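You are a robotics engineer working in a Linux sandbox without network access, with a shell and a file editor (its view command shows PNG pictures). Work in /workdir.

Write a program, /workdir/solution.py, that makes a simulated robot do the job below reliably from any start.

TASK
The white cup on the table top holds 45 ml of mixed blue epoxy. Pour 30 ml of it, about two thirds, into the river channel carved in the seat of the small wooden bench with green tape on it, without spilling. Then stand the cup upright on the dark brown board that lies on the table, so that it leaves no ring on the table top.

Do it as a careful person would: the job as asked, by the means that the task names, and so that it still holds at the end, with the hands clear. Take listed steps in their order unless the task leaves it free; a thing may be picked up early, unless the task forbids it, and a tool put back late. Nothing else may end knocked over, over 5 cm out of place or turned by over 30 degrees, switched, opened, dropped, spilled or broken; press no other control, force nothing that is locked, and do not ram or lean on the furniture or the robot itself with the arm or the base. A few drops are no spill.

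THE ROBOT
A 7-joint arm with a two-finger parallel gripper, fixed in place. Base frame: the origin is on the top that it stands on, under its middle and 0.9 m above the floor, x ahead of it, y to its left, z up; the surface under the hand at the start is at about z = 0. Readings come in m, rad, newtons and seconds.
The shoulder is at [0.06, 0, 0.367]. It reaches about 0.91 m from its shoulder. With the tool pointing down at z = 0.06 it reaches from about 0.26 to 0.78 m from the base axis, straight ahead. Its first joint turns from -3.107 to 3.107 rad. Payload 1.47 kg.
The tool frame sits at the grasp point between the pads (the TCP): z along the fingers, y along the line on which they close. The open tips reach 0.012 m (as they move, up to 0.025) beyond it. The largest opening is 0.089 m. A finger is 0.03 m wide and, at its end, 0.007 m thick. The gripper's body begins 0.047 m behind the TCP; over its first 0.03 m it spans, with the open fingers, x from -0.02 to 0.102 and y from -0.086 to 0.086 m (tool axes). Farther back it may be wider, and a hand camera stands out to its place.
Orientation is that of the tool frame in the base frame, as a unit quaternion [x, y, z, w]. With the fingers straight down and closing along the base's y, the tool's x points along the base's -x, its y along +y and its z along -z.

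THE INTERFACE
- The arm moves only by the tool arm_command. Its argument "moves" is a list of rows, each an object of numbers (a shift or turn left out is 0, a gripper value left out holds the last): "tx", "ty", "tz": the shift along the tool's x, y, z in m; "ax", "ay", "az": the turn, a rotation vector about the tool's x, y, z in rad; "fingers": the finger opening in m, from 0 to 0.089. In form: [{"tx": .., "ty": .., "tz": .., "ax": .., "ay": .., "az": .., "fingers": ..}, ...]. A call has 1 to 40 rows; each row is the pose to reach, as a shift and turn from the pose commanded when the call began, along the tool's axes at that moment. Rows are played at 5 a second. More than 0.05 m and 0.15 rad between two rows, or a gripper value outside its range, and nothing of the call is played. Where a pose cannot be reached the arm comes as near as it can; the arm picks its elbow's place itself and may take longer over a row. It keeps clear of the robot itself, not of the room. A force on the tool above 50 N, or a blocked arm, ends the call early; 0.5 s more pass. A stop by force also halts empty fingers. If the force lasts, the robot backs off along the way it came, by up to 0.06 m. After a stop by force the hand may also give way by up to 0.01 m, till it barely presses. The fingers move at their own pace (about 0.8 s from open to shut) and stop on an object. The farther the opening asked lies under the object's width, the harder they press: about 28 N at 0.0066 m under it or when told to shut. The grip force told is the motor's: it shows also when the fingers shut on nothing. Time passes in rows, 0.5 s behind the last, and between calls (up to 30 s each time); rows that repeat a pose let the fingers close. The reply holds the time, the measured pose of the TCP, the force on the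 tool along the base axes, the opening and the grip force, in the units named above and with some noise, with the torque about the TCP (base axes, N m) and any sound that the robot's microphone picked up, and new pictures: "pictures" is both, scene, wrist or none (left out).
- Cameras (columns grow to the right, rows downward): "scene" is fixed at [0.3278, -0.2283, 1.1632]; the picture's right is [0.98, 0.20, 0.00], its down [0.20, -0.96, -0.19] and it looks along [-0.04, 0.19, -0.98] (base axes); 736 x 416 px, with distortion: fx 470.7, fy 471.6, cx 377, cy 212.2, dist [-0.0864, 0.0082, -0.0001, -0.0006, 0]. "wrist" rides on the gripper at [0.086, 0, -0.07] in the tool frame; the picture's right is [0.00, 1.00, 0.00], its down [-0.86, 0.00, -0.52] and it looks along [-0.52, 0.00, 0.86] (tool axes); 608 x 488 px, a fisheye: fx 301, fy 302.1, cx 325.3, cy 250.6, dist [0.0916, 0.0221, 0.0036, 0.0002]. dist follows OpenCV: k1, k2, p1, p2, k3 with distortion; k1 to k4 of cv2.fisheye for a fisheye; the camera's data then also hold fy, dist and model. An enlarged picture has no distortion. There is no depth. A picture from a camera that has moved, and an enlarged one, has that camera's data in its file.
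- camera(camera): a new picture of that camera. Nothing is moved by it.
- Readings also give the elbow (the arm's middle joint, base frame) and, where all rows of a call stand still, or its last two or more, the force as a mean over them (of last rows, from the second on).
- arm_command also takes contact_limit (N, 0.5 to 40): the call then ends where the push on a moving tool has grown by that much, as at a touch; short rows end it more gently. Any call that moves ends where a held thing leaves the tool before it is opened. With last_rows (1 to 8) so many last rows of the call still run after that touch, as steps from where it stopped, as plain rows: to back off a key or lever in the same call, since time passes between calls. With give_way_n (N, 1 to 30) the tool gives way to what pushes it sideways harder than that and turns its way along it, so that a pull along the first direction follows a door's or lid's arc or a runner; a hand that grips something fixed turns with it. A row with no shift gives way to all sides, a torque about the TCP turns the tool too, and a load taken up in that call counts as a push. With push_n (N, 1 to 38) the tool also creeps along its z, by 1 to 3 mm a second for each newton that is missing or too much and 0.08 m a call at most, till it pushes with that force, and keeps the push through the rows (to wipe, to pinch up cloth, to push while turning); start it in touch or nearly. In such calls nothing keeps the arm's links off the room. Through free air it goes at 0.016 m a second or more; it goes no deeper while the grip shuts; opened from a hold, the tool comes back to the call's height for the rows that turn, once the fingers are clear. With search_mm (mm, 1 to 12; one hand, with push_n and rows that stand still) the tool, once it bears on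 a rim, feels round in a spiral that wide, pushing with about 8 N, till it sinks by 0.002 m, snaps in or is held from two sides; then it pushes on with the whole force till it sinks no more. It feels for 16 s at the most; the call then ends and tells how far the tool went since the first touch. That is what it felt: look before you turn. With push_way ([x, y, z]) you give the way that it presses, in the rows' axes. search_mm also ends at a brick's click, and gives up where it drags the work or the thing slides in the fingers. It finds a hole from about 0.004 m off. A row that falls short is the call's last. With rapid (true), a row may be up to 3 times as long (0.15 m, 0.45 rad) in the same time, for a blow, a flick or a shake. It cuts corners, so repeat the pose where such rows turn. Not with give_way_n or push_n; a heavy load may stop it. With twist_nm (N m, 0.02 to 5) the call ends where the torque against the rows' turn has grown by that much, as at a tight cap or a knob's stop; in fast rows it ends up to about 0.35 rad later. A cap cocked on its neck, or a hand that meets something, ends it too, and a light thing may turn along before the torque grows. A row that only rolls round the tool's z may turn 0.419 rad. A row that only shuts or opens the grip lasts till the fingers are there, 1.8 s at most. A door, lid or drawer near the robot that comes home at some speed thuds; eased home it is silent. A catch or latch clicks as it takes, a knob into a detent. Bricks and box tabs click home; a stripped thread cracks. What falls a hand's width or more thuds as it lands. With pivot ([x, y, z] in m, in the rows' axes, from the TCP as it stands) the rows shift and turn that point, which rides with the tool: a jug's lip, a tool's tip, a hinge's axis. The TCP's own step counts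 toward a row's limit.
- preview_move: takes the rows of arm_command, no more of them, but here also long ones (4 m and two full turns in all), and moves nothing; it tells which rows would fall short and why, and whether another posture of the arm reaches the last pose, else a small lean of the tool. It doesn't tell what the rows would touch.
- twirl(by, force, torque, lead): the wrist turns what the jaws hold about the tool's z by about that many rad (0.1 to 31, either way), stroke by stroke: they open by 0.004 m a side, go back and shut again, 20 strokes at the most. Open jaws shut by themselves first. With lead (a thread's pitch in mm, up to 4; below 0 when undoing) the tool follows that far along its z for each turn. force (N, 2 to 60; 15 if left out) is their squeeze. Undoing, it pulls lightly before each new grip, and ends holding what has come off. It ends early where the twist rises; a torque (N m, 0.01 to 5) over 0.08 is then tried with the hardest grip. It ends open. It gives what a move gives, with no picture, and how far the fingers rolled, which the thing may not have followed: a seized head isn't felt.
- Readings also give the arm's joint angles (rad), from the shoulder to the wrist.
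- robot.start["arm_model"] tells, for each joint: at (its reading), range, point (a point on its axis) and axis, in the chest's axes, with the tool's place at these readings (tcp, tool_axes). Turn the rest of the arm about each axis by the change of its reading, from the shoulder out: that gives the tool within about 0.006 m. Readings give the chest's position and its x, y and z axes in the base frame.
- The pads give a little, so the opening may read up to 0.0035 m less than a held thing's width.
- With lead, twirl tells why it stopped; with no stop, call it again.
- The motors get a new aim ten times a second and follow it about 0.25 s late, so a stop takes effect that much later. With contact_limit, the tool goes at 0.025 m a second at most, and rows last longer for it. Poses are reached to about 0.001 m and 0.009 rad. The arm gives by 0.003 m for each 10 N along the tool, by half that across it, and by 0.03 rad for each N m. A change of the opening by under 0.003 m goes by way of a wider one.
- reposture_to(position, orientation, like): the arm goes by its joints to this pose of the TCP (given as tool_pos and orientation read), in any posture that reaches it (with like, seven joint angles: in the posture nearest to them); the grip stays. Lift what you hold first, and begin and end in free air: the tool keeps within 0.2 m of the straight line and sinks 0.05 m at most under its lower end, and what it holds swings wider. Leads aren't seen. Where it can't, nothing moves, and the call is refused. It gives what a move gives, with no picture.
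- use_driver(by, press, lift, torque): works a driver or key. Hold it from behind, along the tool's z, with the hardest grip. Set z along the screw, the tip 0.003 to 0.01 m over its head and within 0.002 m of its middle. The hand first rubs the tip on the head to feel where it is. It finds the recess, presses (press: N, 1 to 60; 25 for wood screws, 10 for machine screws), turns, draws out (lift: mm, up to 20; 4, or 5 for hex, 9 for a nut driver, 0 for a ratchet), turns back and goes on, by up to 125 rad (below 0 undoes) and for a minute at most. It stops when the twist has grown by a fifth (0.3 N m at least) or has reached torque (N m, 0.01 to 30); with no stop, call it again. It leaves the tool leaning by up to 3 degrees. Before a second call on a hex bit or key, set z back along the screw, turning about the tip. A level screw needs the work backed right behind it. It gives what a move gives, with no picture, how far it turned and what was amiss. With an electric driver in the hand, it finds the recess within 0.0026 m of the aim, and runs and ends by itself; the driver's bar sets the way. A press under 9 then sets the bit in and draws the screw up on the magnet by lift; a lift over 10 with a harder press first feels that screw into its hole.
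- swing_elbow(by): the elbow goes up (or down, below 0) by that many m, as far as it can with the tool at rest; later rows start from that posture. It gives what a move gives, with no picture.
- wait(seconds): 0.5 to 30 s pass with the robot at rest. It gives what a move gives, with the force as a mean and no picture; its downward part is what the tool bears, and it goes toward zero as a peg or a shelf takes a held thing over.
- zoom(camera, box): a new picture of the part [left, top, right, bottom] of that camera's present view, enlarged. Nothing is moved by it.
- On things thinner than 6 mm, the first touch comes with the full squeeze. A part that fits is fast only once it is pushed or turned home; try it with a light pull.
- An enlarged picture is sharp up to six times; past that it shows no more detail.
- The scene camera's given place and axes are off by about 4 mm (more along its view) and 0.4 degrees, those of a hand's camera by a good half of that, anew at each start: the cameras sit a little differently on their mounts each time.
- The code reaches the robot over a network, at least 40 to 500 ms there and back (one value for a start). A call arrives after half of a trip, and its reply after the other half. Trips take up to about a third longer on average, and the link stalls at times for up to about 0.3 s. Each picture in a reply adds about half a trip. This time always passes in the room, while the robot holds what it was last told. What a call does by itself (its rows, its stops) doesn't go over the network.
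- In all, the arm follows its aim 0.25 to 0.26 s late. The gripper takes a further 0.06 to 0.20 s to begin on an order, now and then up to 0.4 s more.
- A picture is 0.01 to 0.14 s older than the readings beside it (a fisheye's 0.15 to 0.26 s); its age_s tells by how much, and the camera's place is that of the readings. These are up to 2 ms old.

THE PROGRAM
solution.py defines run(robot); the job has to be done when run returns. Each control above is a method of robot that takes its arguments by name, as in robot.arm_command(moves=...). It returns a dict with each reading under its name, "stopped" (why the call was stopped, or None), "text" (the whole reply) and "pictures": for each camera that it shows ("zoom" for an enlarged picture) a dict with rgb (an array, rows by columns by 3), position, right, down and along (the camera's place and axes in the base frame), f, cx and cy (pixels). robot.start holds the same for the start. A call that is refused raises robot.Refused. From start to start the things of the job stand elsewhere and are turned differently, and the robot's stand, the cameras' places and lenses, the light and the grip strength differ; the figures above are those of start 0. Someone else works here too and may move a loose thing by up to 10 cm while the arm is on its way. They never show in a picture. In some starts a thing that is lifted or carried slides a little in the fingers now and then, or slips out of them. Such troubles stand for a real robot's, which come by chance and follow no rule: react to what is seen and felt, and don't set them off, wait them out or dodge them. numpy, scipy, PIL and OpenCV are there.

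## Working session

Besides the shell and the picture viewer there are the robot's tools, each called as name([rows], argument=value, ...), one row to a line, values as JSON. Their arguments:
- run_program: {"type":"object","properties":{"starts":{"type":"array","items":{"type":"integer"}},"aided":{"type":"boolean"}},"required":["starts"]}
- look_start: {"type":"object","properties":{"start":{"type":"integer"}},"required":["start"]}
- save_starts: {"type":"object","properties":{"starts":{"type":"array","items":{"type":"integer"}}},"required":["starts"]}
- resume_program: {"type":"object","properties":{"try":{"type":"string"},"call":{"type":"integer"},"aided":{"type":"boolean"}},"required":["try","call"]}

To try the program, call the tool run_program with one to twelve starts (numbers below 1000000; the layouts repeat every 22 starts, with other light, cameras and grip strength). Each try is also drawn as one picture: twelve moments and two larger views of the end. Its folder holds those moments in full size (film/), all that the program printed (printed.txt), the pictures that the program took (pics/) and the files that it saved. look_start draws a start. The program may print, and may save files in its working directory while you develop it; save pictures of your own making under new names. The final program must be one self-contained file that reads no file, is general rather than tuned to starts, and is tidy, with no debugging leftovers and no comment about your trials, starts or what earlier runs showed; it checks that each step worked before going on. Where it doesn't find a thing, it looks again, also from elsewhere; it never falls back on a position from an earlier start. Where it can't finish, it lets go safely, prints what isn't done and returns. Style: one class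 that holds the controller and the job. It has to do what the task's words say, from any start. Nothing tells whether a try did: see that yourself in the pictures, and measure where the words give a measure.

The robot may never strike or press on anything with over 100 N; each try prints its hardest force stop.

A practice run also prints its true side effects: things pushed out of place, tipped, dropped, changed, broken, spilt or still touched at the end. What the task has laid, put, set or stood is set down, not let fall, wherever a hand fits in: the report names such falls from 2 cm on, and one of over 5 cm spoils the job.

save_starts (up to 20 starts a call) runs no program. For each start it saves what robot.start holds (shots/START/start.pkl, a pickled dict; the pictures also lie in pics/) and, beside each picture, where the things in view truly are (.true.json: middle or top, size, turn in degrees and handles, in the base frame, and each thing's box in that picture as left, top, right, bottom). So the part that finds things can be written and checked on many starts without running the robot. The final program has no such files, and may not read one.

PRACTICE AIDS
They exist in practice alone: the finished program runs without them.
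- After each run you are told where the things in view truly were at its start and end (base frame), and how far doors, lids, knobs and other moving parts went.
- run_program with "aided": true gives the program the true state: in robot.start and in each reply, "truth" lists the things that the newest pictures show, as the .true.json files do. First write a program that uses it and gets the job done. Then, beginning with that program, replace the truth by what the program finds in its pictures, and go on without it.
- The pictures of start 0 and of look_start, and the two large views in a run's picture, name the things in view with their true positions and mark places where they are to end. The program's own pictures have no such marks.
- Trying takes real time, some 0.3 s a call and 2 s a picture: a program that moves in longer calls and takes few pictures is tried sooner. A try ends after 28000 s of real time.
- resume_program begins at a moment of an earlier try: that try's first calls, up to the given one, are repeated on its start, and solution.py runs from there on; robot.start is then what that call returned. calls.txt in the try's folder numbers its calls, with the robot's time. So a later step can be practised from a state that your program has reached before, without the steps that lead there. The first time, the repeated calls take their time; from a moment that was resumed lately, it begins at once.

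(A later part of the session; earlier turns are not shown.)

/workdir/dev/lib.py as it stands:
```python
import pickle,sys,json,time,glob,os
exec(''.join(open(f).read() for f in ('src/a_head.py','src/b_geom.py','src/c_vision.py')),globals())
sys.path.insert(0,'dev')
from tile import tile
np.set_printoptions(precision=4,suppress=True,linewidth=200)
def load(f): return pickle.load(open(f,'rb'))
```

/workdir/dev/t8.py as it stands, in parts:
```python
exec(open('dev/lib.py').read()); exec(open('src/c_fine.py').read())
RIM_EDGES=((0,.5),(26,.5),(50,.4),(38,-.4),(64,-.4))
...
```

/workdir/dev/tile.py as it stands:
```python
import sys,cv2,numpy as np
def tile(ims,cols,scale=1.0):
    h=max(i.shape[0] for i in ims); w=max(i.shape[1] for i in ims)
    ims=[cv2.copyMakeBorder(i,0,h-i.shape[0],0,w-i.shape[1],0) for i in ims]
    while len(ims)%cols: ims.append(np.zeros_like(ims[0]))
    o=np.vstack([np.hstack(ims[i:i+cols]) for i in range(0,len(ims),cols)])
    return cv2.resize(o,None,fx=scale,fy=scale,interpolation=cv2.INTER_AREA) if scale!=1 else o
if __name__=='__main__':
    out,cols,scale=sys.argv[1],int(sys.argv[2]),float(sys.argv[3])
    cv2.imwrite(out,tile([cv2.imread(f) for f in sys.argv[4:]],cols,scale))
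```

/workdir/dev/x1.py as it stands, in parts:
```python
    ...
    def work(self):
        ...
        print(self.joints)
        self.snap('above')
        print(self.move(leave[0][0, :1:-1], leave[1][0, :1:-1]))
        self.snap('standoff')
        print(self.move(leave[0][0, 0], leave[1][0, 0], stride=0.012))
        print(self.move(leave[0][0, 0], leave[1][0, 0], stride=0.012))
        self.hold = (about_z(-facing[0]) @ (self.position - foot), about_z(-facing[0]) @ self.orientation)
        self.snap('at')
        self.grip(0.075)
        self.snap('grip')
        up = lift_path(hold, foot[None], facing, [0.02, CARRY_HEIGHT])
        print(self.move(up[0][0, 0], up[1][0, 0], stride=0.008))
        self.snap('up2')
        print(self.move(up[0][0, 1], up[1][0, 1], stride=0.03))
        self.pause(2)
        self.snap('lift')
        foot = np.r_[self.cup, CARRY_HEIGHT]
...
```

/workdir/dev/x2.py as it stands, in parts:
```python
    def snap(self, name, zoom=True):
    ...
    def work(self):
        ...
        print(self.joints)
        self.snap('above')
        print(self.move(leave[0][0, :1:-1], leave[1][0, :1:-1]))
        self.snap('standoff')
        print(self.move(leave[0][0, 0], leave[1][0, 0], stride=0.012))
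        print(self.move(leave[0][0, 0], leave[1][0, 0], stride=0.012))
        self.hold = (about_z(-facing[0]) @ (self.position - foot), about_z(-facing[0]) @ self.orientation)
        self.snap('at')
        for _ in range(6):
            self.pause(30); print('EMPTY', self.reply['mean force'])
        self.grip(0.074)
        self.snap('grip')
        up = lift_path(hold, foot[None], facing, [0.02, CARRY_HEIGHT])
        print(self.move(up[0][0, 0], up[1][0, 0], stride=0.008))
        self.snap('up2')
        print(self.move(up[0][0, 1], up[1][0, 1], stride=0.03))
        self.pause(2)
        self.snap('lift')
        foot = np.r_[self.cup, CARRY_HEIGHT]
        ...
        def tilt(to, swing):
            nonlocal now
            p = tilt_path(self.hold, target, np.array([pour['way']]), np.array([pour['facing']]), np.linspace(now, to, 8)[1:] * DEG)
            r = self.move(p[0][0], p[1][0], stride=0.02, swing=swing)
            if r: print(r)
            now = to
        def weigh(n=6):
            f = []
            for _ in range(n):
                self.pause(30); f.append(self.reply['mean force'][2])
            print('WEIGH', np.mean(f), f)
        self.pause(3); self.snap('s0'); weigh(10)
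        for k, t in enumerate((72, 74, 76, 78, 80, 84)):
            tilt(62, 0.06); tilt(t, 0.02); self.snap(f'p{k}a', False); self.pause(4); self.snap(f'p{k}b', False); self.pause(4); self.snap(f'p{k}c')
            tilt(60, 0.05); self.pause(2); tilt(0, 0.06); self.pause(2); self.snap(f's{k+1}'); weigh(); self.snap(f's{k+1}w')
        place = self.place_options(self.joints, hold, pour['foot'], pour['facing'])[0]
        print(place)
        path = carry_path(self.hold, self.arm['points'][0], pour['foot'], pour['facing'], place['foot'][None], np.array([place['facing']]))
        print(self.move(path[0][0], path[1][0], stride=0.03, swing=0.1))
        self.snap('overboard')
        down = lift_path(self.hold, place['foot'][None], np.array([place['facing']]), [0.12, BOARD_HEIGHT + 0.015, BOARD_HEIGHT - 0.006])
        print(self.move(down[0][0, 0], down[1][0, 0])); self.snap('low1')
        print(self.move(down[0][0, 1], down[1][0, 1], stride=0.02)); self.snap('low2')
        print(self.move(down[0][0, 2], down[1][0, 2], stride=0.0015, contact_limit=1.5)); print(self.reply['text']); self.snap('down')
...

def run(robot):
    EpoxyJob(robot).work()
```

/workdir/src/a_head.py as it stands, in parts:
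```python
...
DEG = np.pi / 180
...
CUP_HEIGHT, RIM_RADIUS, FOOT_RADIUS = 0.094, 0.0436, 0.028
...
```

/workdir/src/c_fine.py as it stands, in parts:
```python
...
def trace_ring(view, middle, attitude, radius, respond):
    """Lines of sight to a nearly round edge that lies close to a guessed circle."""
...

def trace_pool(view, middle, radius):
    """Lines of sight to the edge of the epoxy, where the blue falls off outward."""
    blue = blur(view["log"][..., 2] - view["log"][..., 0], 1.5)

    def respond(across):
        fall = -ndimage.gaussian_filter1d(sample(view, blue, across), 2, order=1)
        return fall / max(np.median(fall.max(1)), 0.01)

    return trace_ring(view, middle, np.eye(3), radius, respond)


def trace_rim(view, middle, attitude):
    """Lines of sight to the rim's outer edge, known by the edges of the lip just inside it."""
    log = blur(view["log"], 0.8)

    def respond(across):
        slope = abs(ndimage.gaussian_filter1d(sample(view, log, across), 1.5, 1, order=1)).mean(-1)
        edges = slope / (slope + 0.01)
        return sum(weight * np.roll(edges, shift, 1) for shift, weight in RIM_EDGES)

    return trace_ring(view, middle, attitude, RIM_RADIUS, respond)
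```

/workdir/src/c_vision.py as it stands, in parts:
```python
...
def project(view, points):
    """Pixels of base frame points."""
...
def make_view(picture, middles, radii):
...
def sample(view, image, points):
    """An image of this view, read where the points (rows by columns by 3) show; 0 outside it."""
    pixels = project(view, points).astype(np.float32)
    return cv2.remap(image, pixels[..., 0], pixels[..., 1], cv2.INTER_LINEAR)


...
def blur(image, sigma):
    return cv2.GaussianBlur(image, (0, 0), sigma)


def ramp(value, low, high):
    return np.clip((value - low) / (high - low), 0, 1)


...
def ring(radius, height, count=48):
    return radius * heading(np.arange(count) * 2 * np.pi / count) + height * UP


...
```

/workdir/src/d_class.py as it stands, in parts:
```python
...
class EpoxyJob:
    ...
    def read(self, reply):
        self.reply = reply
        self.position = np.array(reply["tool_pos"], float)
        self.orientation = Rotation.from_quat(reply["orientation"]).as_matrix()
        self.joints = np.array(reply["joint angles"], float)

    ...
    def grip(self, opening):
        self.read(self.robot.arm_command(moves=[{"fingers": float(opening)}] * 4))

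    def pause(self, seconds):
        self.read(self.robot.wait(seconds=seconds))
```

View /workdir/out/a.png

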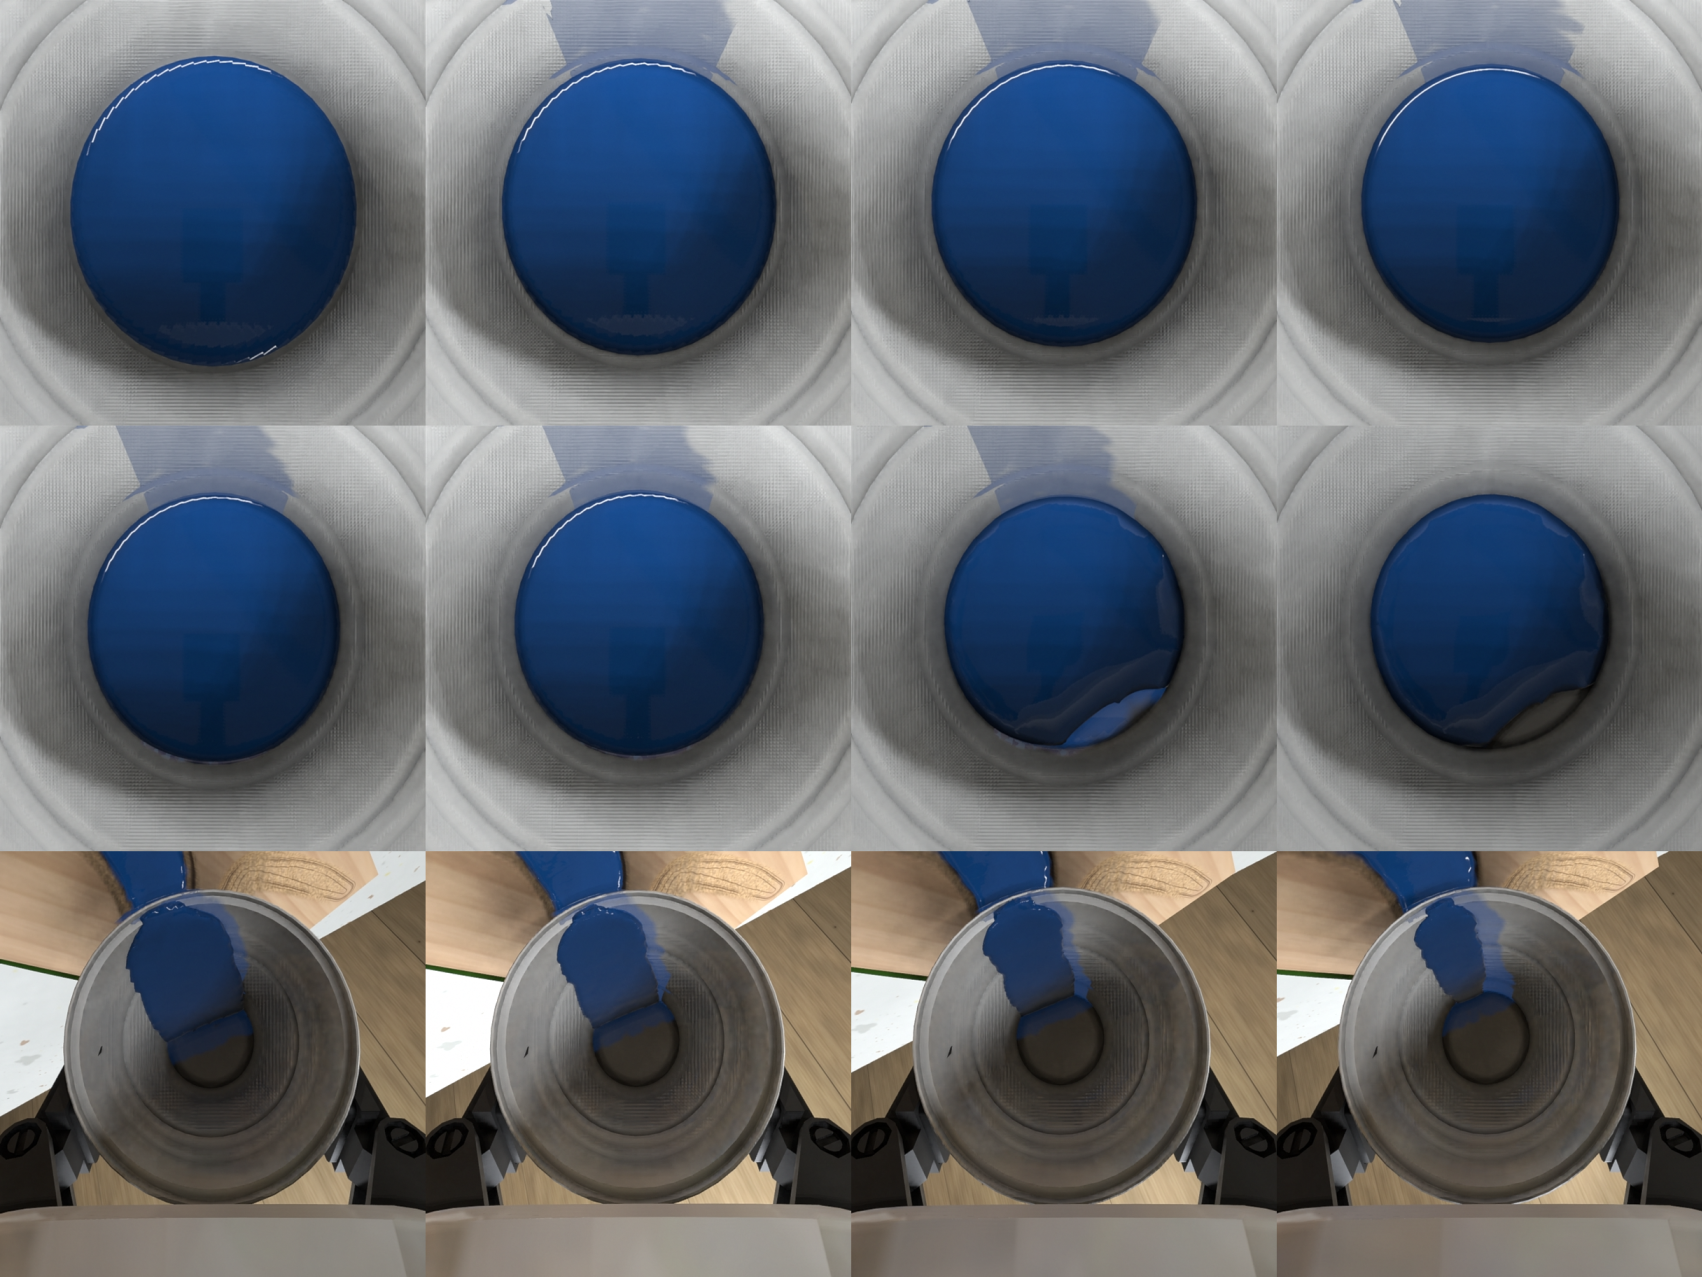

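```bash
cd /workdir; python3 - <<'E'
s=open('src/c_fine.py').read()
s=s.replace('''        fall = -ndimage.gaussian_filter1d(sample(view, blue, across), 2, order=1)
''','''        outermost = np.maximum.accumulate(sample(view, blue, across)[:, ::-1], 1)[:, ::-1]
        fall = -ndimage.gaussian_filter1d(outermost, 2, order=1)
''')
open('src/c_fine.py','w').write(s)
E
cat > dev/t9.py <<'E'
exec(open('dev/lib.py').read()); exec(open('src/c_fine.py').read())
RIM_EDGES=((0,.5),(24,.5),(48,.4),(38,-.4),(62,-.4))
ims=[]
def ell(v,s,foot,att,z):
    e=(v['position']-foot)@att; w=s@att; q=e+w*((z-e[2])/w[:,2:])
    def res(x): return (np.hypot((q[:,0]-x[0])/x[2],(q[:,1]-x[1])/x[3])-1)*x[2]
    x=least_squares(res,[0,0,.035,.035],loss='cauchy',f_scale=.0001,x_scale=.001).x
    return x*1000,np.median(abs(res(x)))*1000,e
for n in 'grip up2 lift over s0 s1 s1w s2 s2w s3 s3w s4 s4w s5 s5w s6 s6w'.split():
    d=load(f'runs/010_start9/{n}.pkl'); v,w=[make_view(d['pictures'][k],np.zeros((0,3)),np.zeros(0)) for k in ('zoom','pool')]
    att=d['R']@d['hold'][1].T; foot=d['pos']-att@d['hold'][0]
    s=trace_rim(v,foot+att[:,2]*CUP_HEIGHT,att); 
    p=trace_pool(w,foot+att[:,2]*.02,.028); p2=trace_pool(v,foot+att[:,2]*.02,.028)
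    im=w['rgb'][:,:,::-1].copy()
    for u in project(w,w['position']+p): cv2.circle(im,tuple(np.rint(u).astype(int)),1,(0,0,255),-1)
    ims.append(im)
    a,ra,e=ell(v,s,foot,att,CUP_HEIGHT); b,rb,_=ell(w,p,foot,att,.02); c,rc,_=ell(v,p2,foot,att,.02)
    print(f'{n:5s}',np.round(a,2),f'{np.sqrt(a[2]*a[3]):.2f} {ra:.2f}|',np.round(b,2),f'{np.sqrt(b[2]*b[3]):.3f} {rb:.2f} | {np.sqrt(c[2]*c[3]):.3f}',len(p))
print(e,w['f'])
cv2.imwrite('out/a.png',tile([ims[i] for i in (0,2,4,5,11,12)],3))
E
python3 dev/t9.py
```

```text
grip  [-0.71  0.1  43.13 40.87] 41.99 0.06| [-0.32  0.12 29.24 27.84] 28.532 0.05 | 27.921 120
up2   [-0.75  0.42 43.21 40.91] 42.05 0.05| [-0.36  0.5  29.57 27.94] 28.743 0.05 | 27.921 120
lift  [-0.8   0.24 43.25 40.86] 42.04 0.08| [-0.39  0.32 29.34 27.94] 28.630 0.06 | 27.975 103
over  [-1.15  0.17 43.23 40.86] 42.03 0.07| [-0.99  0.31 29.29 28.01] 28.642 0.08 | 28.083 118
s0    [-1.07  0.13 43.27 40.81] 42.02 0.07| [-0.89  0.28 29.26 27.95] 28.596 0.09 | 28.133 119
s1    [-0.67  0.24 43.28 40.94] 42.09 0.05| [-0.27  0.33 28.17 26.78] 27.465 0.06 | 26.901 119
s1w   [-0.64  0.17 43.29 41.  ] 42.13 0.07| [-0.16  0.23 28.21 26.8 ] 27.497 0.05 | 26.938 115
s2    [-0.41  0.08 43.26 40.9 ] 42.07 0.07| [ 0.3   0.3  27.14 25.9 ] 26.512 0.06 | 26.001 120
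s2w   [-0.26  0.08 43.26 40.94] 42.09 0.07| [ 1.03  0.24 26.57 25.81] 26.190 0.09 | 25.930 119
s3    [-0.27  0.14 43.42 41.07] 42.23 0.07| [ 0.98  0.18 25.82 25.18] 25.494 0.12 | 25.234 120
s3w   [-0.22  0.13 43.52 41.12] 42.30 0.07| [ 0.65  0.14 26.47 25.22] 25.840 0.05 | 25.268 120
s4    [-0.36  0.04 43.5  41.14] 42.30 0.08| [ 0.41  0.1  25.75 24.71] 25.224 0.08 | 24.679 120
s4w   [-0.16 -0.05 43.53 41.19] 42.34 0.06| [ 0.73 -0.03 25.84 24.69] 25.261 0.06 | 24.997 120
s5    [ 0.15 -0.08 43.47 41.12] 42.28 0.07| [ 1.06 -0.05 25.46 24.41] 24.930 0.07 | 24.379 120
s5w   [ 0.26 -0.08 43.51 41.17] 42.33 0.07| [ 1.84 -0.11 24.97 24.37] 24.669 0.12 | 24.392 118
s6    [-0.12  0.27 43.6  41.28] 42.43 0.07| [ 1.21  0.36 24.3  23.58] 23.939 0.06 | nan 108
s6w   [ 0.    0.27 43.62 41.35] 42.47 0.06| [ 2.61  0.37 23.12 23.1 ] 23.112 0.14 | 23.785 88
[-0.0062  0.0008  0.1758] 1109.1/workdir/dev/t9.py:18: RuntimeWarning: invalid value encountered in sqrt
  print(f'{n:5s}',np.round(a,2),f'{np.sqrt(a[2]*a[3]):.2f} {ra:.2f}|',np.round(b,2),f'{np.sqrt(b[2]*b[3]):.3f} {rb:.2f} | {np.sqrt(c[2]*c[3]):.3f}',len(p))
```

View /workdir/out/a.png

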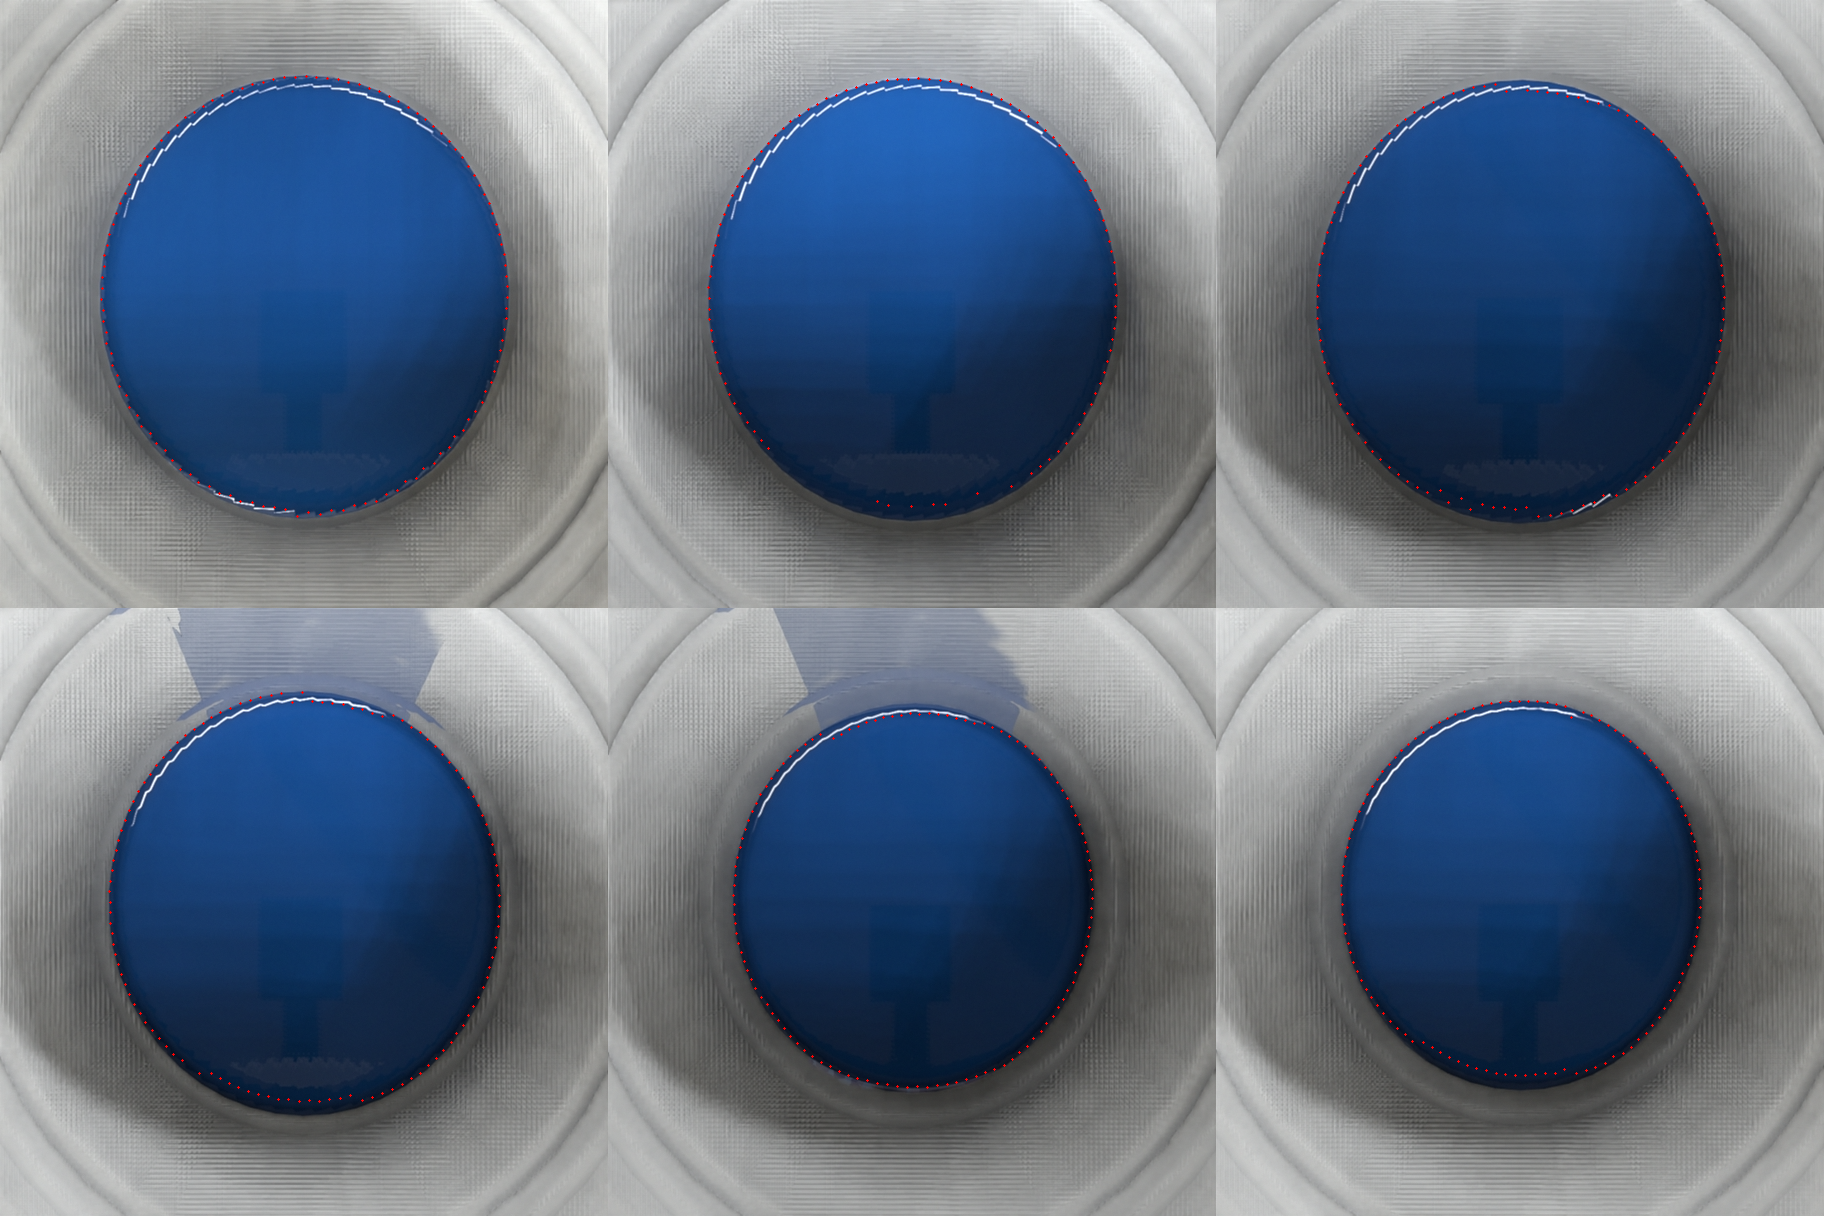

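```bash
cd /workdir; cat > dev/t10.py <<'E'
exec(open('dev/lib.py').read()); exec(open('src/c_fine.py').read())
ims=[]
for n,c,r in (('lift',(-.0006,.0003),.0287),('s4',(.0004,.0001),.0253),('s4w',(.0004,.0001),.0253)):
    d=load(f'runs/010_start9/{n}.pkl'); w=make_view(d['pictures']['pool'],np.zeros((0,3)),np.zeros(0))
    att=d['R']@d['hold'][1].T; foot=d['pos']-att@d['hold'][0]
    P=np.stack([ring(x,0.02,900)*(1.024,.976,1)+(*c,0) for x in r+np.arange(-40,30)*.0001])
    rgb=sample(w,w['rgb'],foot+P@att.T); f=rgb.astype(float)
    lg=np.log(f+8); b=lg[...,2]-lg[...,0]; b2=(f[...,2]-f[...,0]); b3=(f[...,2]-f[...,0])/(f[...,2]+5)
    g=lambda a: np.repeat(np.clip(a,0,255).astype(np.uint8)[...,None],3,-1)
    ims+= [np.clip(f[:,:,::-1]*1.8,0,255).astype(np.uint8),g(b*120+30),g(b2*2+30)]
    print(n); print(rgb[20:52:2,450].T); print(rgb[20:52:2,0].T)
cv2.imwrite('out/a.png',cv2.resize(tile(ims,1),None,fx=1.8,fy=1.8))
E
python3 dev/t10.py
```

```text
lift
[[ 6  5  5  8 12 13 12 11  7 18 26 26 57 69 65 63]
 [28 28 28 29 31 31 30 29 27 34 38 37 62 69 65 62]
 [56 55 54 55 56 56 55 55 52 57 59 53 68 68 64 61]]
[[ 37  36  36  39  92 178  76  37  39  39  51 139 169 165 168 166]
 [102  99  98  94 132 209 118  91  96  92  92 162 178 169 172 171]
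 [186 183 181 173 199 252 183 167 175 170 161 207 198 177 177 176]]
s4
[[ 4  4  4  5 10 10  9  8  8 20 56 59 52 55 53 56]
 [25 23 22 21 25 24 22 18 16 26 59 59 50 54 52 56]
 [48 47 45 44 45 43 40 35 32 39 70 68 56 54 51 55]]
[[ 26  25  25  23  25  88 202  70  34  53  57  71  90  94  98  97]
 [ 72  69  69  66  60 108 216  91  61  79  80  89 103 105 109 108]
 [134 131 128 124 111 145 243 127 106 124 122 124 131 130 133 132]]
s4w
[[ 6  6  6  9 13 12  9 10 13 17 17 21 45 58 60 64]
 [28 28 26 26 28 24 21 21 22 26 26 27 48 57 60 64]
 [53 52 49 49 50 46 41 37 37 40 40 38 52 56 59 62]]
[[ 30  29  28  27  28  36 157 167  47  27  28  42  99 122 125 129]
 [ 80  79  77  75  73  70 176 185  74  63  64  69 113 127 128 132]
 [148 146 142 139 133 119 211 218 119 115 116 111 133 135 134 137]]
```

View /workdir/out/a.png

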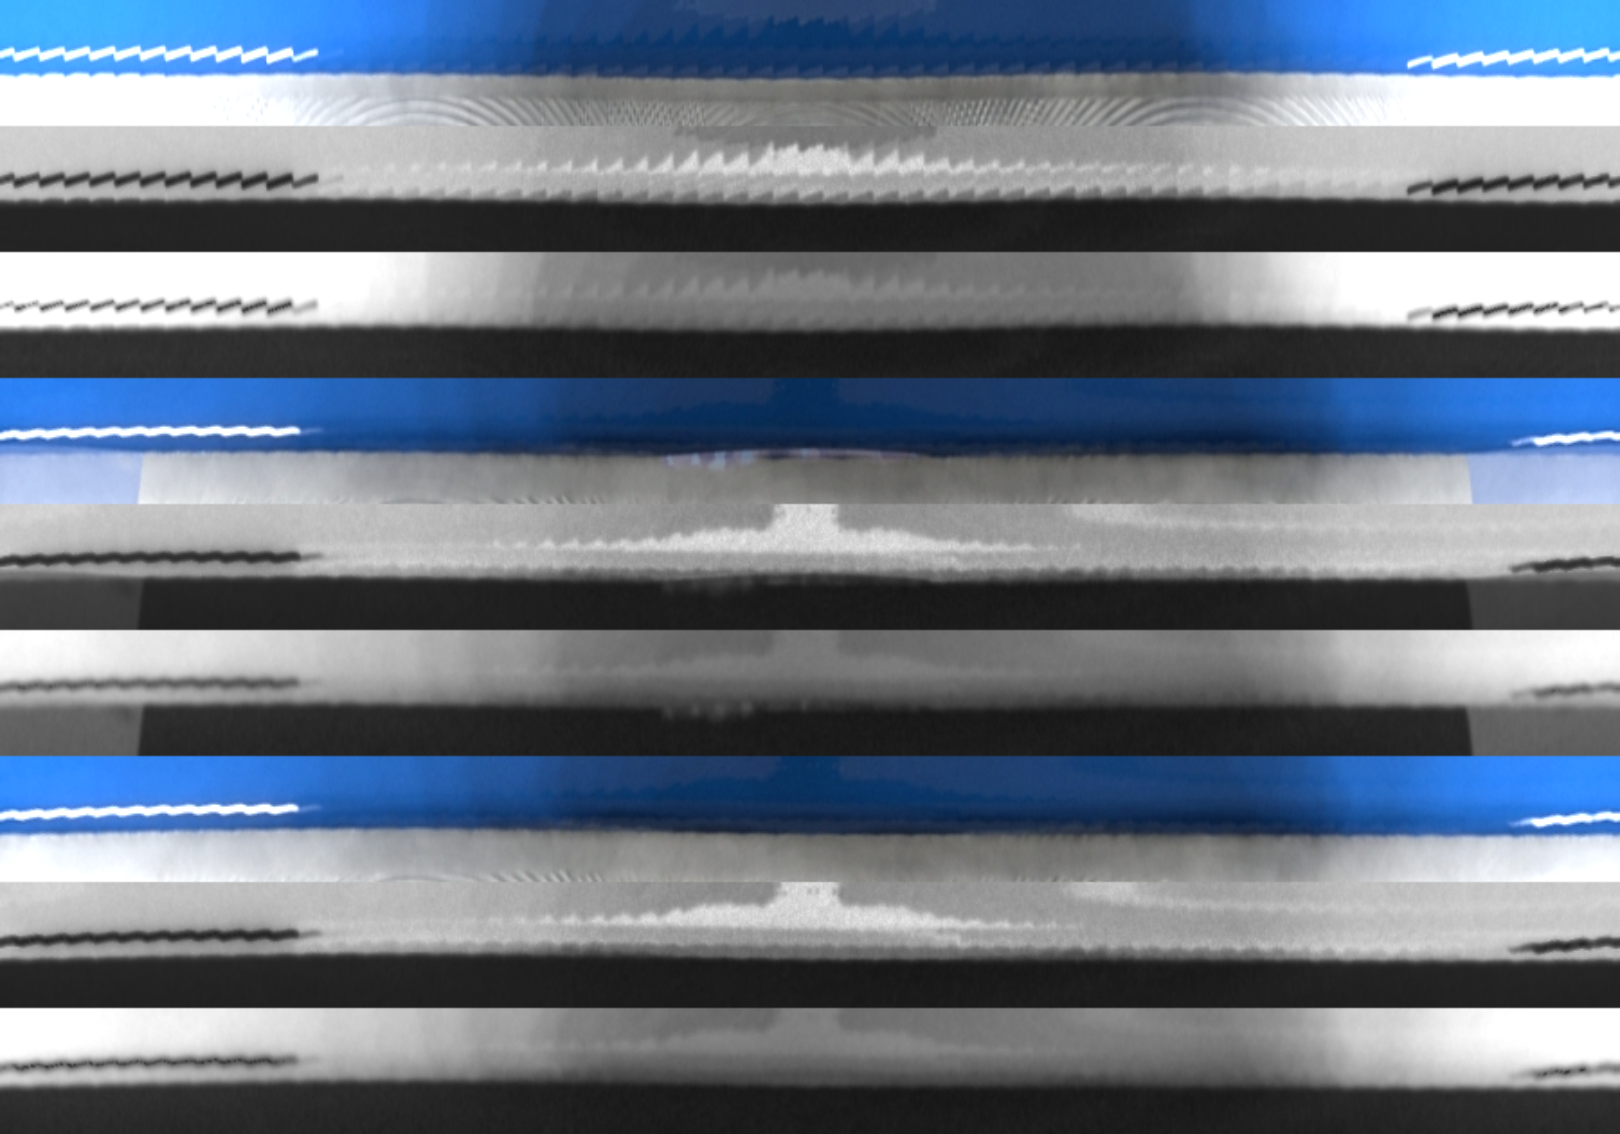

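```bash
cd /workdir; python3 - <<'E'
s=open('src/c_fine.py').read()
a=s.index('def trace_pool'); b=s.index('def trace_rim')
s=s[:a]+'''def trace_pool(view, middle, radius):
    """Lines of sight to the edge of the epoxy, where blue gives way to the paler wall."""
    log = blur(view["log"], 0.7)

    def respond(across):
        red, _, blue = np.moveaxis(sample(view, log, across), -1, 0)
        rise = ndimage.gaussian_filter1d(ndimage.grey_opening(red, (1, 15)), 1.2, order=1).clip(0)
        blueness = ndimage.maximum_filter1d(blue - red, 13)
        return (rise / (rise + 0.05) * ramp(np.roll(blueness, 8, 1), 0.4, 0.6)
                * (1 - ramp(np.roll(blueness, -11, 1), 0.5, 0.7)))

    return trace_ring(view, middle, np.eye(3), radius, respond)


'''+s[b:]
open('src/c_fine.py','w').write(s)
E
python3 dev/t9.py
```

```text
grip  [-0.71  0.1  43.13 40.87] 41.99 0.06| [-0.32  0.1  29.28 27.96] 28.608 0.06 | 28.607 120
up2   [-0.75  0.42 43.21 40.91] 42.05 0.05| [-0.31  0.54 29.55 28.03] 28.781 0.07 | 28.759 120
lift  [-0.8   0.24 43.25 40.86] 42.04 0.08| [-0.67  0.29 29.62 28.04] 28.819 0.05 | 28.574 120
over  [-1.15  0.17 43.23 40.86] 42.03 0.07| [-1.27  0.31 29.61 28.02] 28.805 0.04 | 28.598 83
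s0    [-1.07  0.13 43.27 40.81] 42.02 0.07| [-1.14  0.28 29.6  27.96] 28.767 0.05 | 28.500 86
s1    [-0.67  0.24 43.28 40.94] 42.09 0.05| [-0.56  0.31 28.37 26.88] 27.616 0.03 | 27.412 91
s1w   [-0.64  0.17 43.29 41.  ] 42.13 0.07| [-0.38  0.27 28.46 26.97] 27.707 0.03 | 27.403 94
s2    [-0.41  0.08 43.26 40.9 ] 42.07 0.07| [ 0.01  0.21 27.47 26.05] 26.754 0.04 | 26.386 95
s2w   [-0.26  0.08 43.26 40.94] 42.09 0.07| [ 0.19  0.27 27.52 26.06] 26.777 0.04 | 26.482 97
s3    [-0.27  0.14 43.42 41.07] 42.23 0.07| [ 0.21  0.06 26.71 25.42] 26.060 0.05 | 25.689 106
s3w   [-0.22  0.13 43.52 41.12] 42.30 0.07| [ 0.36  0.02 26.74 25.47] 26.096 0.05 | 25.687 117
s4    [-0.36  0.04 43.5  41.14] 42.30 0.08| [ 0.38 -0.1  25.83 25.03] 25.427 0.09 | 24.943 120
s4w   [-0.16 -0.05 43.53 41.19] 42.34 0.06| [ 0.48 -0.02 26.12 24.91] 25.504 0.05 | 24.911 113
s5    [ 0.15 -0.08 43.47 41.12] 42.28 0.07| [ 0.95 -0.25 25.49 24.75] 25.117 0.08 | 24.600 116
s5w   [ 0.26 -0.08 43.51 41.17] 42.33 0.07| [ 1.12 -0.14 25.77 24.53] 25.141 0.04 | 24.576 114
s6    [-0.12  0.27 43.6  41.28] 42.43 0.07| [ 1.06  0.38 24.4  23.7 ] 24.046 0.07 | nan 114
s6w   [ 0.    0.27 43.62 41.35] 42.47 0.06| [ 1.11  0.38 24.65 23.49] 24.062 0.06 | 24.083 89
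[-0.0062  0.0008  0.1758] 1109.1/workdir/dev/t9.py:18: RuntimeWarning: invalid value encountered in sqrt
  print(f'{n:5s}',np.round(a,2),f'{np.sqrt(a[2]*a[3]):.2f} {ra:.2f}|',np.round(b,2),f'{np.sqrt(b[2]*b[3]):.3f} {rb:.2f} | {np.sqrt(c[2]*c[3]):.3f}',len(p))
```

View /workdir/out/a.png

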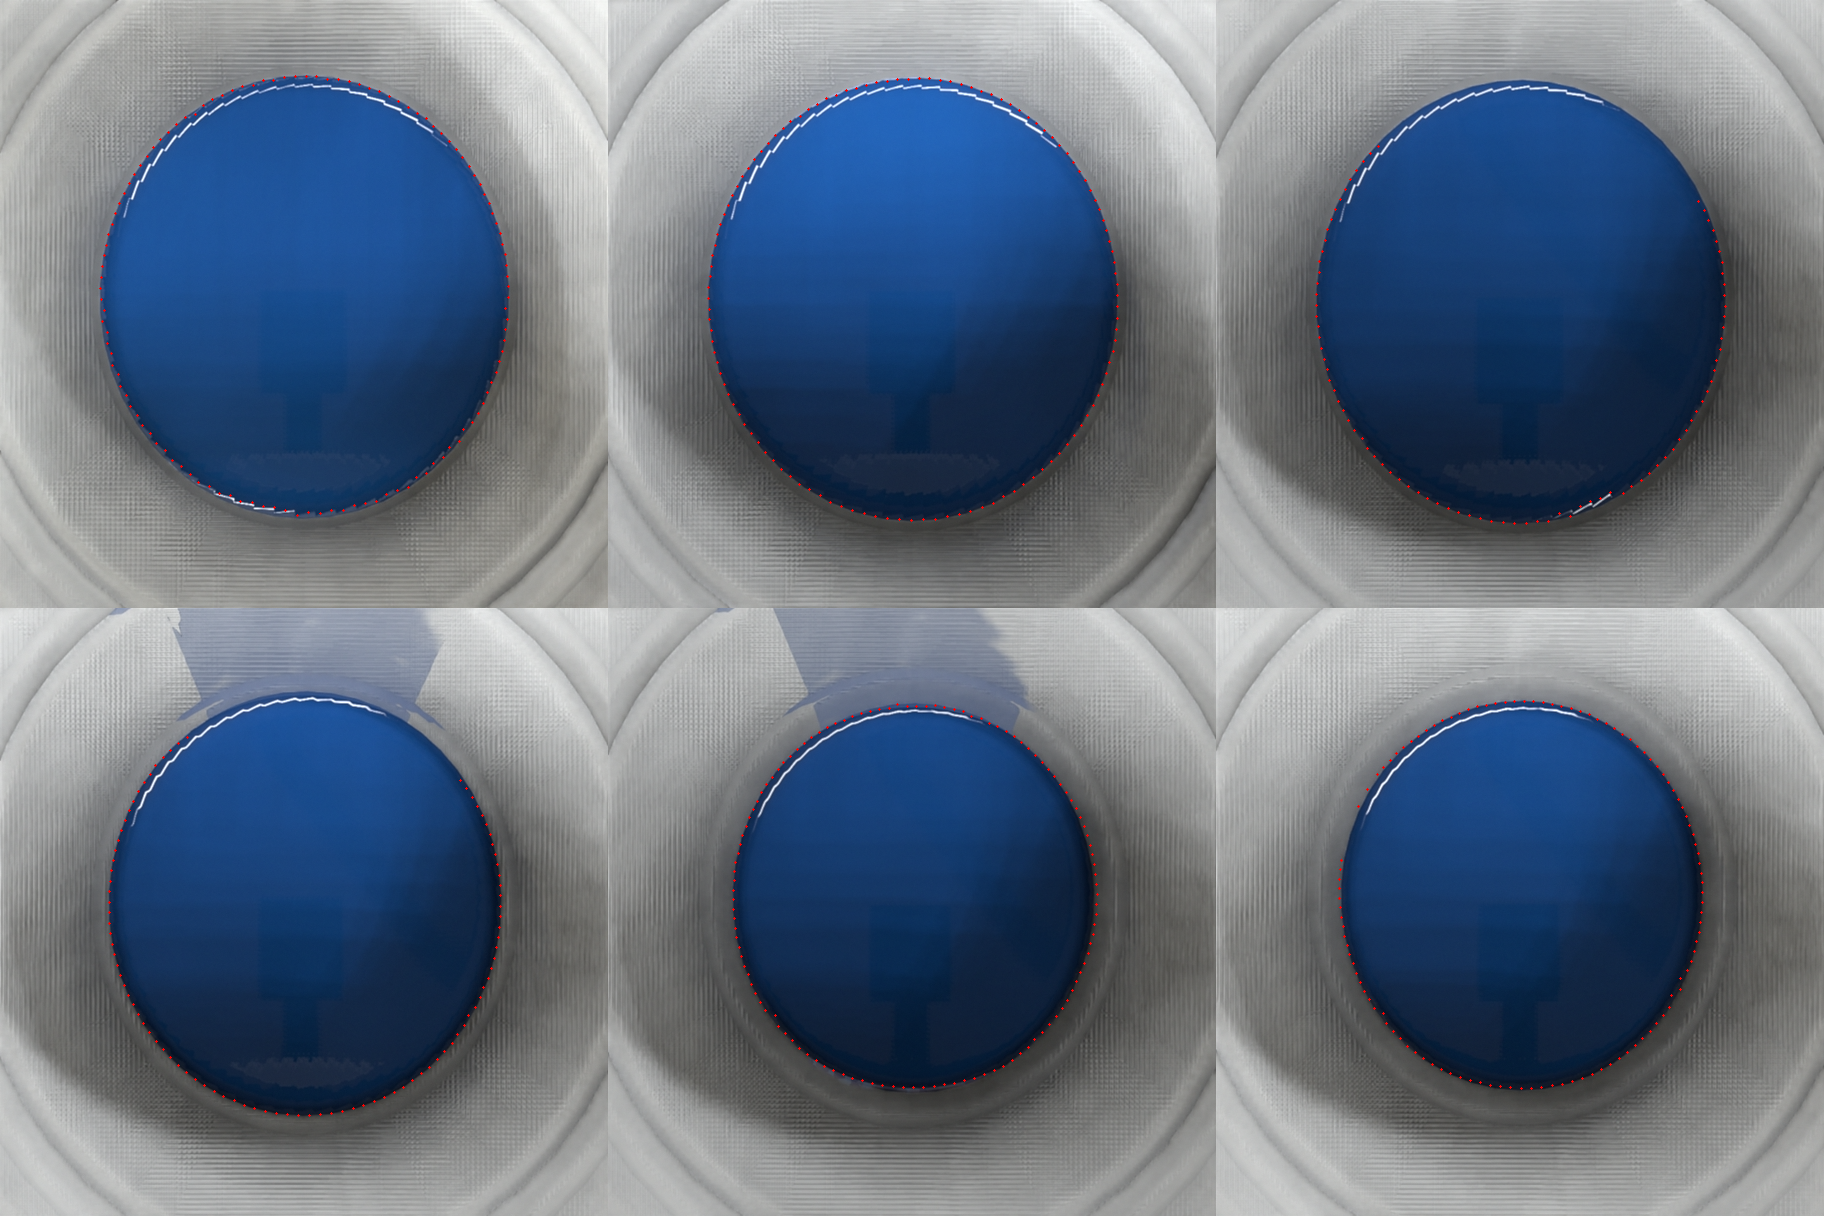

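```bash
cd /workdir; python3 - <<'E'
s=open('dev/x2.py').read()
a=s.index("        self.pause(3); self.snap('s0')"); b=s.index("        place = self.place_options")
s=s[:a]+'''        self.pause(3); self.snap('s0'); weigh(36); self.snap('s0w')
        tilt(62, 0.06); tilt(78, 0.006); self.snap('p0', False); self.pause(10)
        tilt(60, 0.05); self.pause(2); tilt(0, 0.06); self.pause(2); self.snap('s1'); weigh(36); self.snap('s1w')
        tilt(62, 0.06); tilt(108, 0.01)
        for _ in range(6): self.pause(30)
        self.snap('p1')
        tilt(60, 0.05); self.pause(2); tilt(0, 0.06); self.pause(2); self.snap('s2'); weigh(36); self.snap('s2w')
'''+s[b:]
s=s.replace("self.grip(0.074)","self.grip(0.075)").replace("range(6):\n            self.pause(30); print('EMPTY'","range(0):\n            self.pause(30); print('EMPTY'")
s=s.replace("def run(robot):","LAST_TILT = 110 * DEG\ndef run(robot):").replace("print('WEIGH', np.mean(f), f)","print('WEIGH', np.mean(f), np.std(f)/np.sqrt(n))")
open('dev/x3.py','w').write(s)
E
cat src/a_head.py src/b_geom.py src/c_vision.py src/d_class.py src/e_plan.py dev/x3.py > solution.py; python3 -c "import solution"
```

```text
(no output)
```

run_program(starts=[3], aided=true)

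```text
start 3: the program ran to its end; ended at 3645 s after 202 calls; force stops 0; side effects: mixing cup tipped; picture: runs/011_start3/film.png
truly, at the start (base frame, m): mixing cup middle [0.284, 0.103, 0.047], turned 27.0 degrees; model bench middle [0.49, -0.147, 0.1], turned 83.0 degrees; walnut offcut middle [0.592, 0.207, 0.01], turned -50.0 degrees; long tape strip middle [0.561, -0.095, 0.178], turned 83.0 degrees; short tape strip middle [0.541, -0.268, 0.183], turned 83.0 degrees
truly, at the end (base frame, m): mixing cup middle [0.486, -0.156, 0.233], turned 34.0 degrees; model bench middle [0.49, -0.147, 0.1], turned 83.0 degrees; walnut offcut middle [0.527, 0.22, 0.01], turned -51.0 degrees; long tape strip middle [0.561, -0.095, 0.178], turned 83.0 degrees
truly, parts that move: rasp disc turns from 0 (shut) to 360 (open) degrees: 0 at the start, 0 to 0 on the way, 0 at the end; grinder switch slides from 0 (shut) to 12 (open) mm: 0 at the start, 0 to 0 on the way, 0 at the end; cam clamp lever turns from 0 (shut) to 90 (open) degrees: 0 at the start, 0 to 0 on the way, 0 at the end
0.3022] tilt 0.41 [([0.484, -0.116, 0.302], 0, [0.255, 0.35])] []
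stopped in row 22: the held thing left the tool; the commanded pose is now the measured one
p0 1159.6 0.0748 0.0 None model centre [ 0.4802 -0.1018  0.2569] tilt 78.27 [([0.488, -0.156, 0.233], 81, [0.171, 0.296])] []
s1 1183.4 0.0748 0.0 [-0.15, 0.12, -0.12] model centre [ 0.4806 -0.1128  0.3023] tilt 0.13 [([0.486, -0.156, 0.233], 78, [0.171, 0.294])] []
WEIGH -0.001111111111111111 0.005252538742104753
s1w 2288.6 0.0748 0.0 [-0.02, 0.03, -0.04] model centre [ 0.4806 -0.1128  0.3023] tilt 0.13 [([0.486, -0.156, 0.233], 78, [0.171, 0.294])] []
p1 2499.2 0.0748 0.1 [-0.01, 0.02, 0.04] model centre [ 0.481  -0.1255  0.277 ] tilt 107.95 [([0.486, -0.156, 0.233], 78, [0.171, 0.294])] []
s2 2514.8 0.0748 0.0 [0.13, -0.07, 0.07] model centre [ 0.4805 -0.1147  0.3022] tilt 0.29 [([0.486, -0.156, 0.233], 78, [0.171, 0.294])] []
WEIGH -0.0011111111111111122 0.00585021074034493
s2w 3620.1 0.0748 0.1 [-0.02, 0.02, 0.02] model centre [ 0.4805 -0.1147  0.3022] tilt 0.29 [([0.486, -0.156, 0.233], 78, [0.171, 0.294])] []
{'cost': np.float64(0.06075363476560958), 'along': np.float64(0.0), 'facing': np.float64(5.497787143782138), 'foot': array([0.592, 0.207, 0.255])}
None
overboard 3625.0 0.0748 0.0 None model centre [0.5939 0.2089 0.3022] tilt 0.36 [([0.486, -0.156, 0.233], 78, [0.171, 0.294])] []
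None
low1 3627.9 0.0748 0.1 None model centre [0.5914 0.2059 0.1658] tilt 0.20 [([0.486, -0.156, 0.233], 78, [0.171, 0.294])] []
None
low2 3630.9 0.0748 0.2 None model centre [0.5925 0.2077 0.0814] tilt 0.20 [([0.486, -0.156, 0.233], 78, [0.171, 0.294])] []
None
time_s: 3636.0
tool_pos: [0.5801, 0.2171, 0.0774]
orientation: [0.853, -0.354, 0.354, 0.149]
ft_force: [-1.1, 0.0, -0.8]
torque: [-0.01, 0.03, -0.02]
finger_gap: 0.0748
grip_force: 0.1
joint angles: [-1.655, -1.122, 2.21, 1.962, 0.068, 0.415, 1.628]
elbow: [0.1248, 0.2724, 0.4658]
joints allow a turn about the tool's z of: [2.094, -5.411]
chest position: [0.0, -0.0, 0.3671]
chest axes: [[1.0, 0.0, 0.0], [0.0, 1.0, 0.0], [0.0, 0.0, 1.0]]
down 3636.0 0.0748 0.1 None model centre [0.5919 0.2063 0.0597] tilt 0.14 [([0.486, -0.156, 0.233], 78, [0.171, 0.294])] []
open 3638.7 0.089 0.0 [0.01, -0.05, 0.14] model centre [0.5919 0.2064 0.0598] tilt 0.14 [([0.486, -0.156, 0.233], 78, [0.171, 0.294])] []
None
back 3642.2 0.089 0.1 None  [([0.486, -0.156, 0.233], 78, [0.171, 0.294])] []
None
end 3645.0 0.089 0.1 None  [([0.486, -0.156, 0.233], 78, [0.171, 0.294])] []
```

```bash
cd /workdir; cut -c1-220 runs/011_start3/printed.txt | head -24; grep -v wait runs/011_start3/calls.txt | cut -c1-200 | head -50
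```

```text
{'cost': np.float64(0.11757051445306435), 'pitch': 0.7853981633974483, 'facing': np.float64(-2.4488019198677575), 'above': array([-1.33880238, -0.87803893,  1.49306032,  1.84860677,  0.33296944,
        2.0294845 ,  2.31765511]), 'lifted': array([-1.15955982, -0.91968724,  1.39710277,  2.11841146,  0.34534025,
        1.90948798,  2.27750746]), 'total': np.float64(0.961173891407673), 'pour': {'cost': np.float64(0.7837041537507635), 'share': np.float64(0.52), 'way': np.float64(4.784132349168433), 'facing': np.float64(4.78413234
        0.83962104,  1.51502028])}, 'place': {'cost': np.float64(0.05989922320384507), 'along': np.float64(0.0), 'facing': np.float64(5.497787143782138), 'foot': array([0.592, 0.207, 0.255])}}
[-1.344 -0.897  1.485  1.847  0.34   2.035  2.299]
above 5.6 0.0889 0.0 None  [([0.284, 0.103, 0.047], 0, [0.0, 0.095])] []
None
standoff 9.1 0.0889 0.0 None  [([0.284, 0.103, 0.047], 0, [0.0, 0.095])] []
None
None
at 13.7 0.0889 0.0 None model centre [0.284 0.103 0.047] tilt 0.00 [([0.284, 0.103, 0.047], 0, [0.0, 0.095])] []
grip 16.4 0.0765 4.5 [-0.04, -0.11, 1.09] model centre [0.2842 0.1031 0.0474] tilt 0.11 [([0.283, 0.103, 0.047], 0, [0.0, 0.095])] []
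None
up2 19.1 0.0765 3.8 None model centre [0.2834 0.1025 0.0679] tilt 0.00 [([0.283, 0.103, 0.068], 0, [0.021, 0.115])] []
None
lift 25.5 0.0765 3.5 [-0.08, 0.05, -0.56] model centre [0.2824 0.1035 0.3011] tilt 0.59 [([0.282, 0.104, 0.301], 1, [0.253, 0.349])] []
{'cost': np.float64(0.7876087036050354), 'share': np.float64(0.52), 'way': np.float64(4.784132349168433), 'facing': np.float64(4.784132349168433), 'foot': array([ 0.48081011, -0.11334368,  0.255     ]), 'upright': array(
        0.83662697,  1.4758039 ])}
None
over 31.7 0.0765 3.6 None model centre [ 0.4846 -0.1143  0.3025] tilt 0.27 [([0.484, -0.115, 0.302], 0, [0.255, 0.35])] []
s0 36.2 0.0765 3.6 [0.08, -0.07, -0.56] model centre [ 0.4846 -0.1145  0.3022] tilt 0.41 [([0.484, -0.115, 0.302], 0, [0.254, 0.35])] []
WEIGH -0.5575000000000001 0.004237818417331207
s0w 1141.2 0.0765 3.4 [-0.03, 0.09, -0.55] model centre [ 0.4846 -0.1145  0.3022] tilt 0.41 [([0.484, -0.116, 0.302], 0, [0.255, 0.35])] []
stopped in row 22: the held thing left the tool; the commanded pose is now the measured one
1 5.6 s reposture_to
2 5.7 s camera
3 9.1 s arm_command
4 9.2 s camera
5 12.2 s arm_command
6 13.7 s arm_command
7 13.8 s camera
8 14.1 s zoom
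9 14.4 s zoom
10 16.4 s arm_command
11 16.5 s camera
12 16.8 s zoom
13 17.1 s zoom
14 19.1 s arm_command
15 19.3 s camera
16 19.6 s zoom
17 19.8 s zoom
18 22.8 s arm_command
20 25.6 s camera
21 25.9 s zoom
22 26.2 s zoom
23 31.7 s arm_command
24 31.8 s camera
25 32.1 s zoom
26 32.4 s zoom
28 36.3 s camera
29 36.6 s zoom
30 36.9 s zoom
67 1141.4 s camera
68 1141.7 s zoom
69 1142.0 s zoom
70 1147.4 s arm_command
71 1153.5 s arm_command
72 1159.6 s arm_command
73 1159.8 s camera
75 1173.2 s arm_command
77 1180.7 s arm_command
79 1183.6 s camera
80 1183.8 s zoom
81 1184.1 s zoom
118 2288.8 s camera
119 2289.0 s zoom
120 2289.3 s zoom
121 2294.5 s arm_command
122 2301.4 s arm_command
123 2308.3 s arm_command
124 2315.2 s arm_command
131 2499.4 s camera
132 2499.7 s zoom
133 2504.6 s arm_command
```

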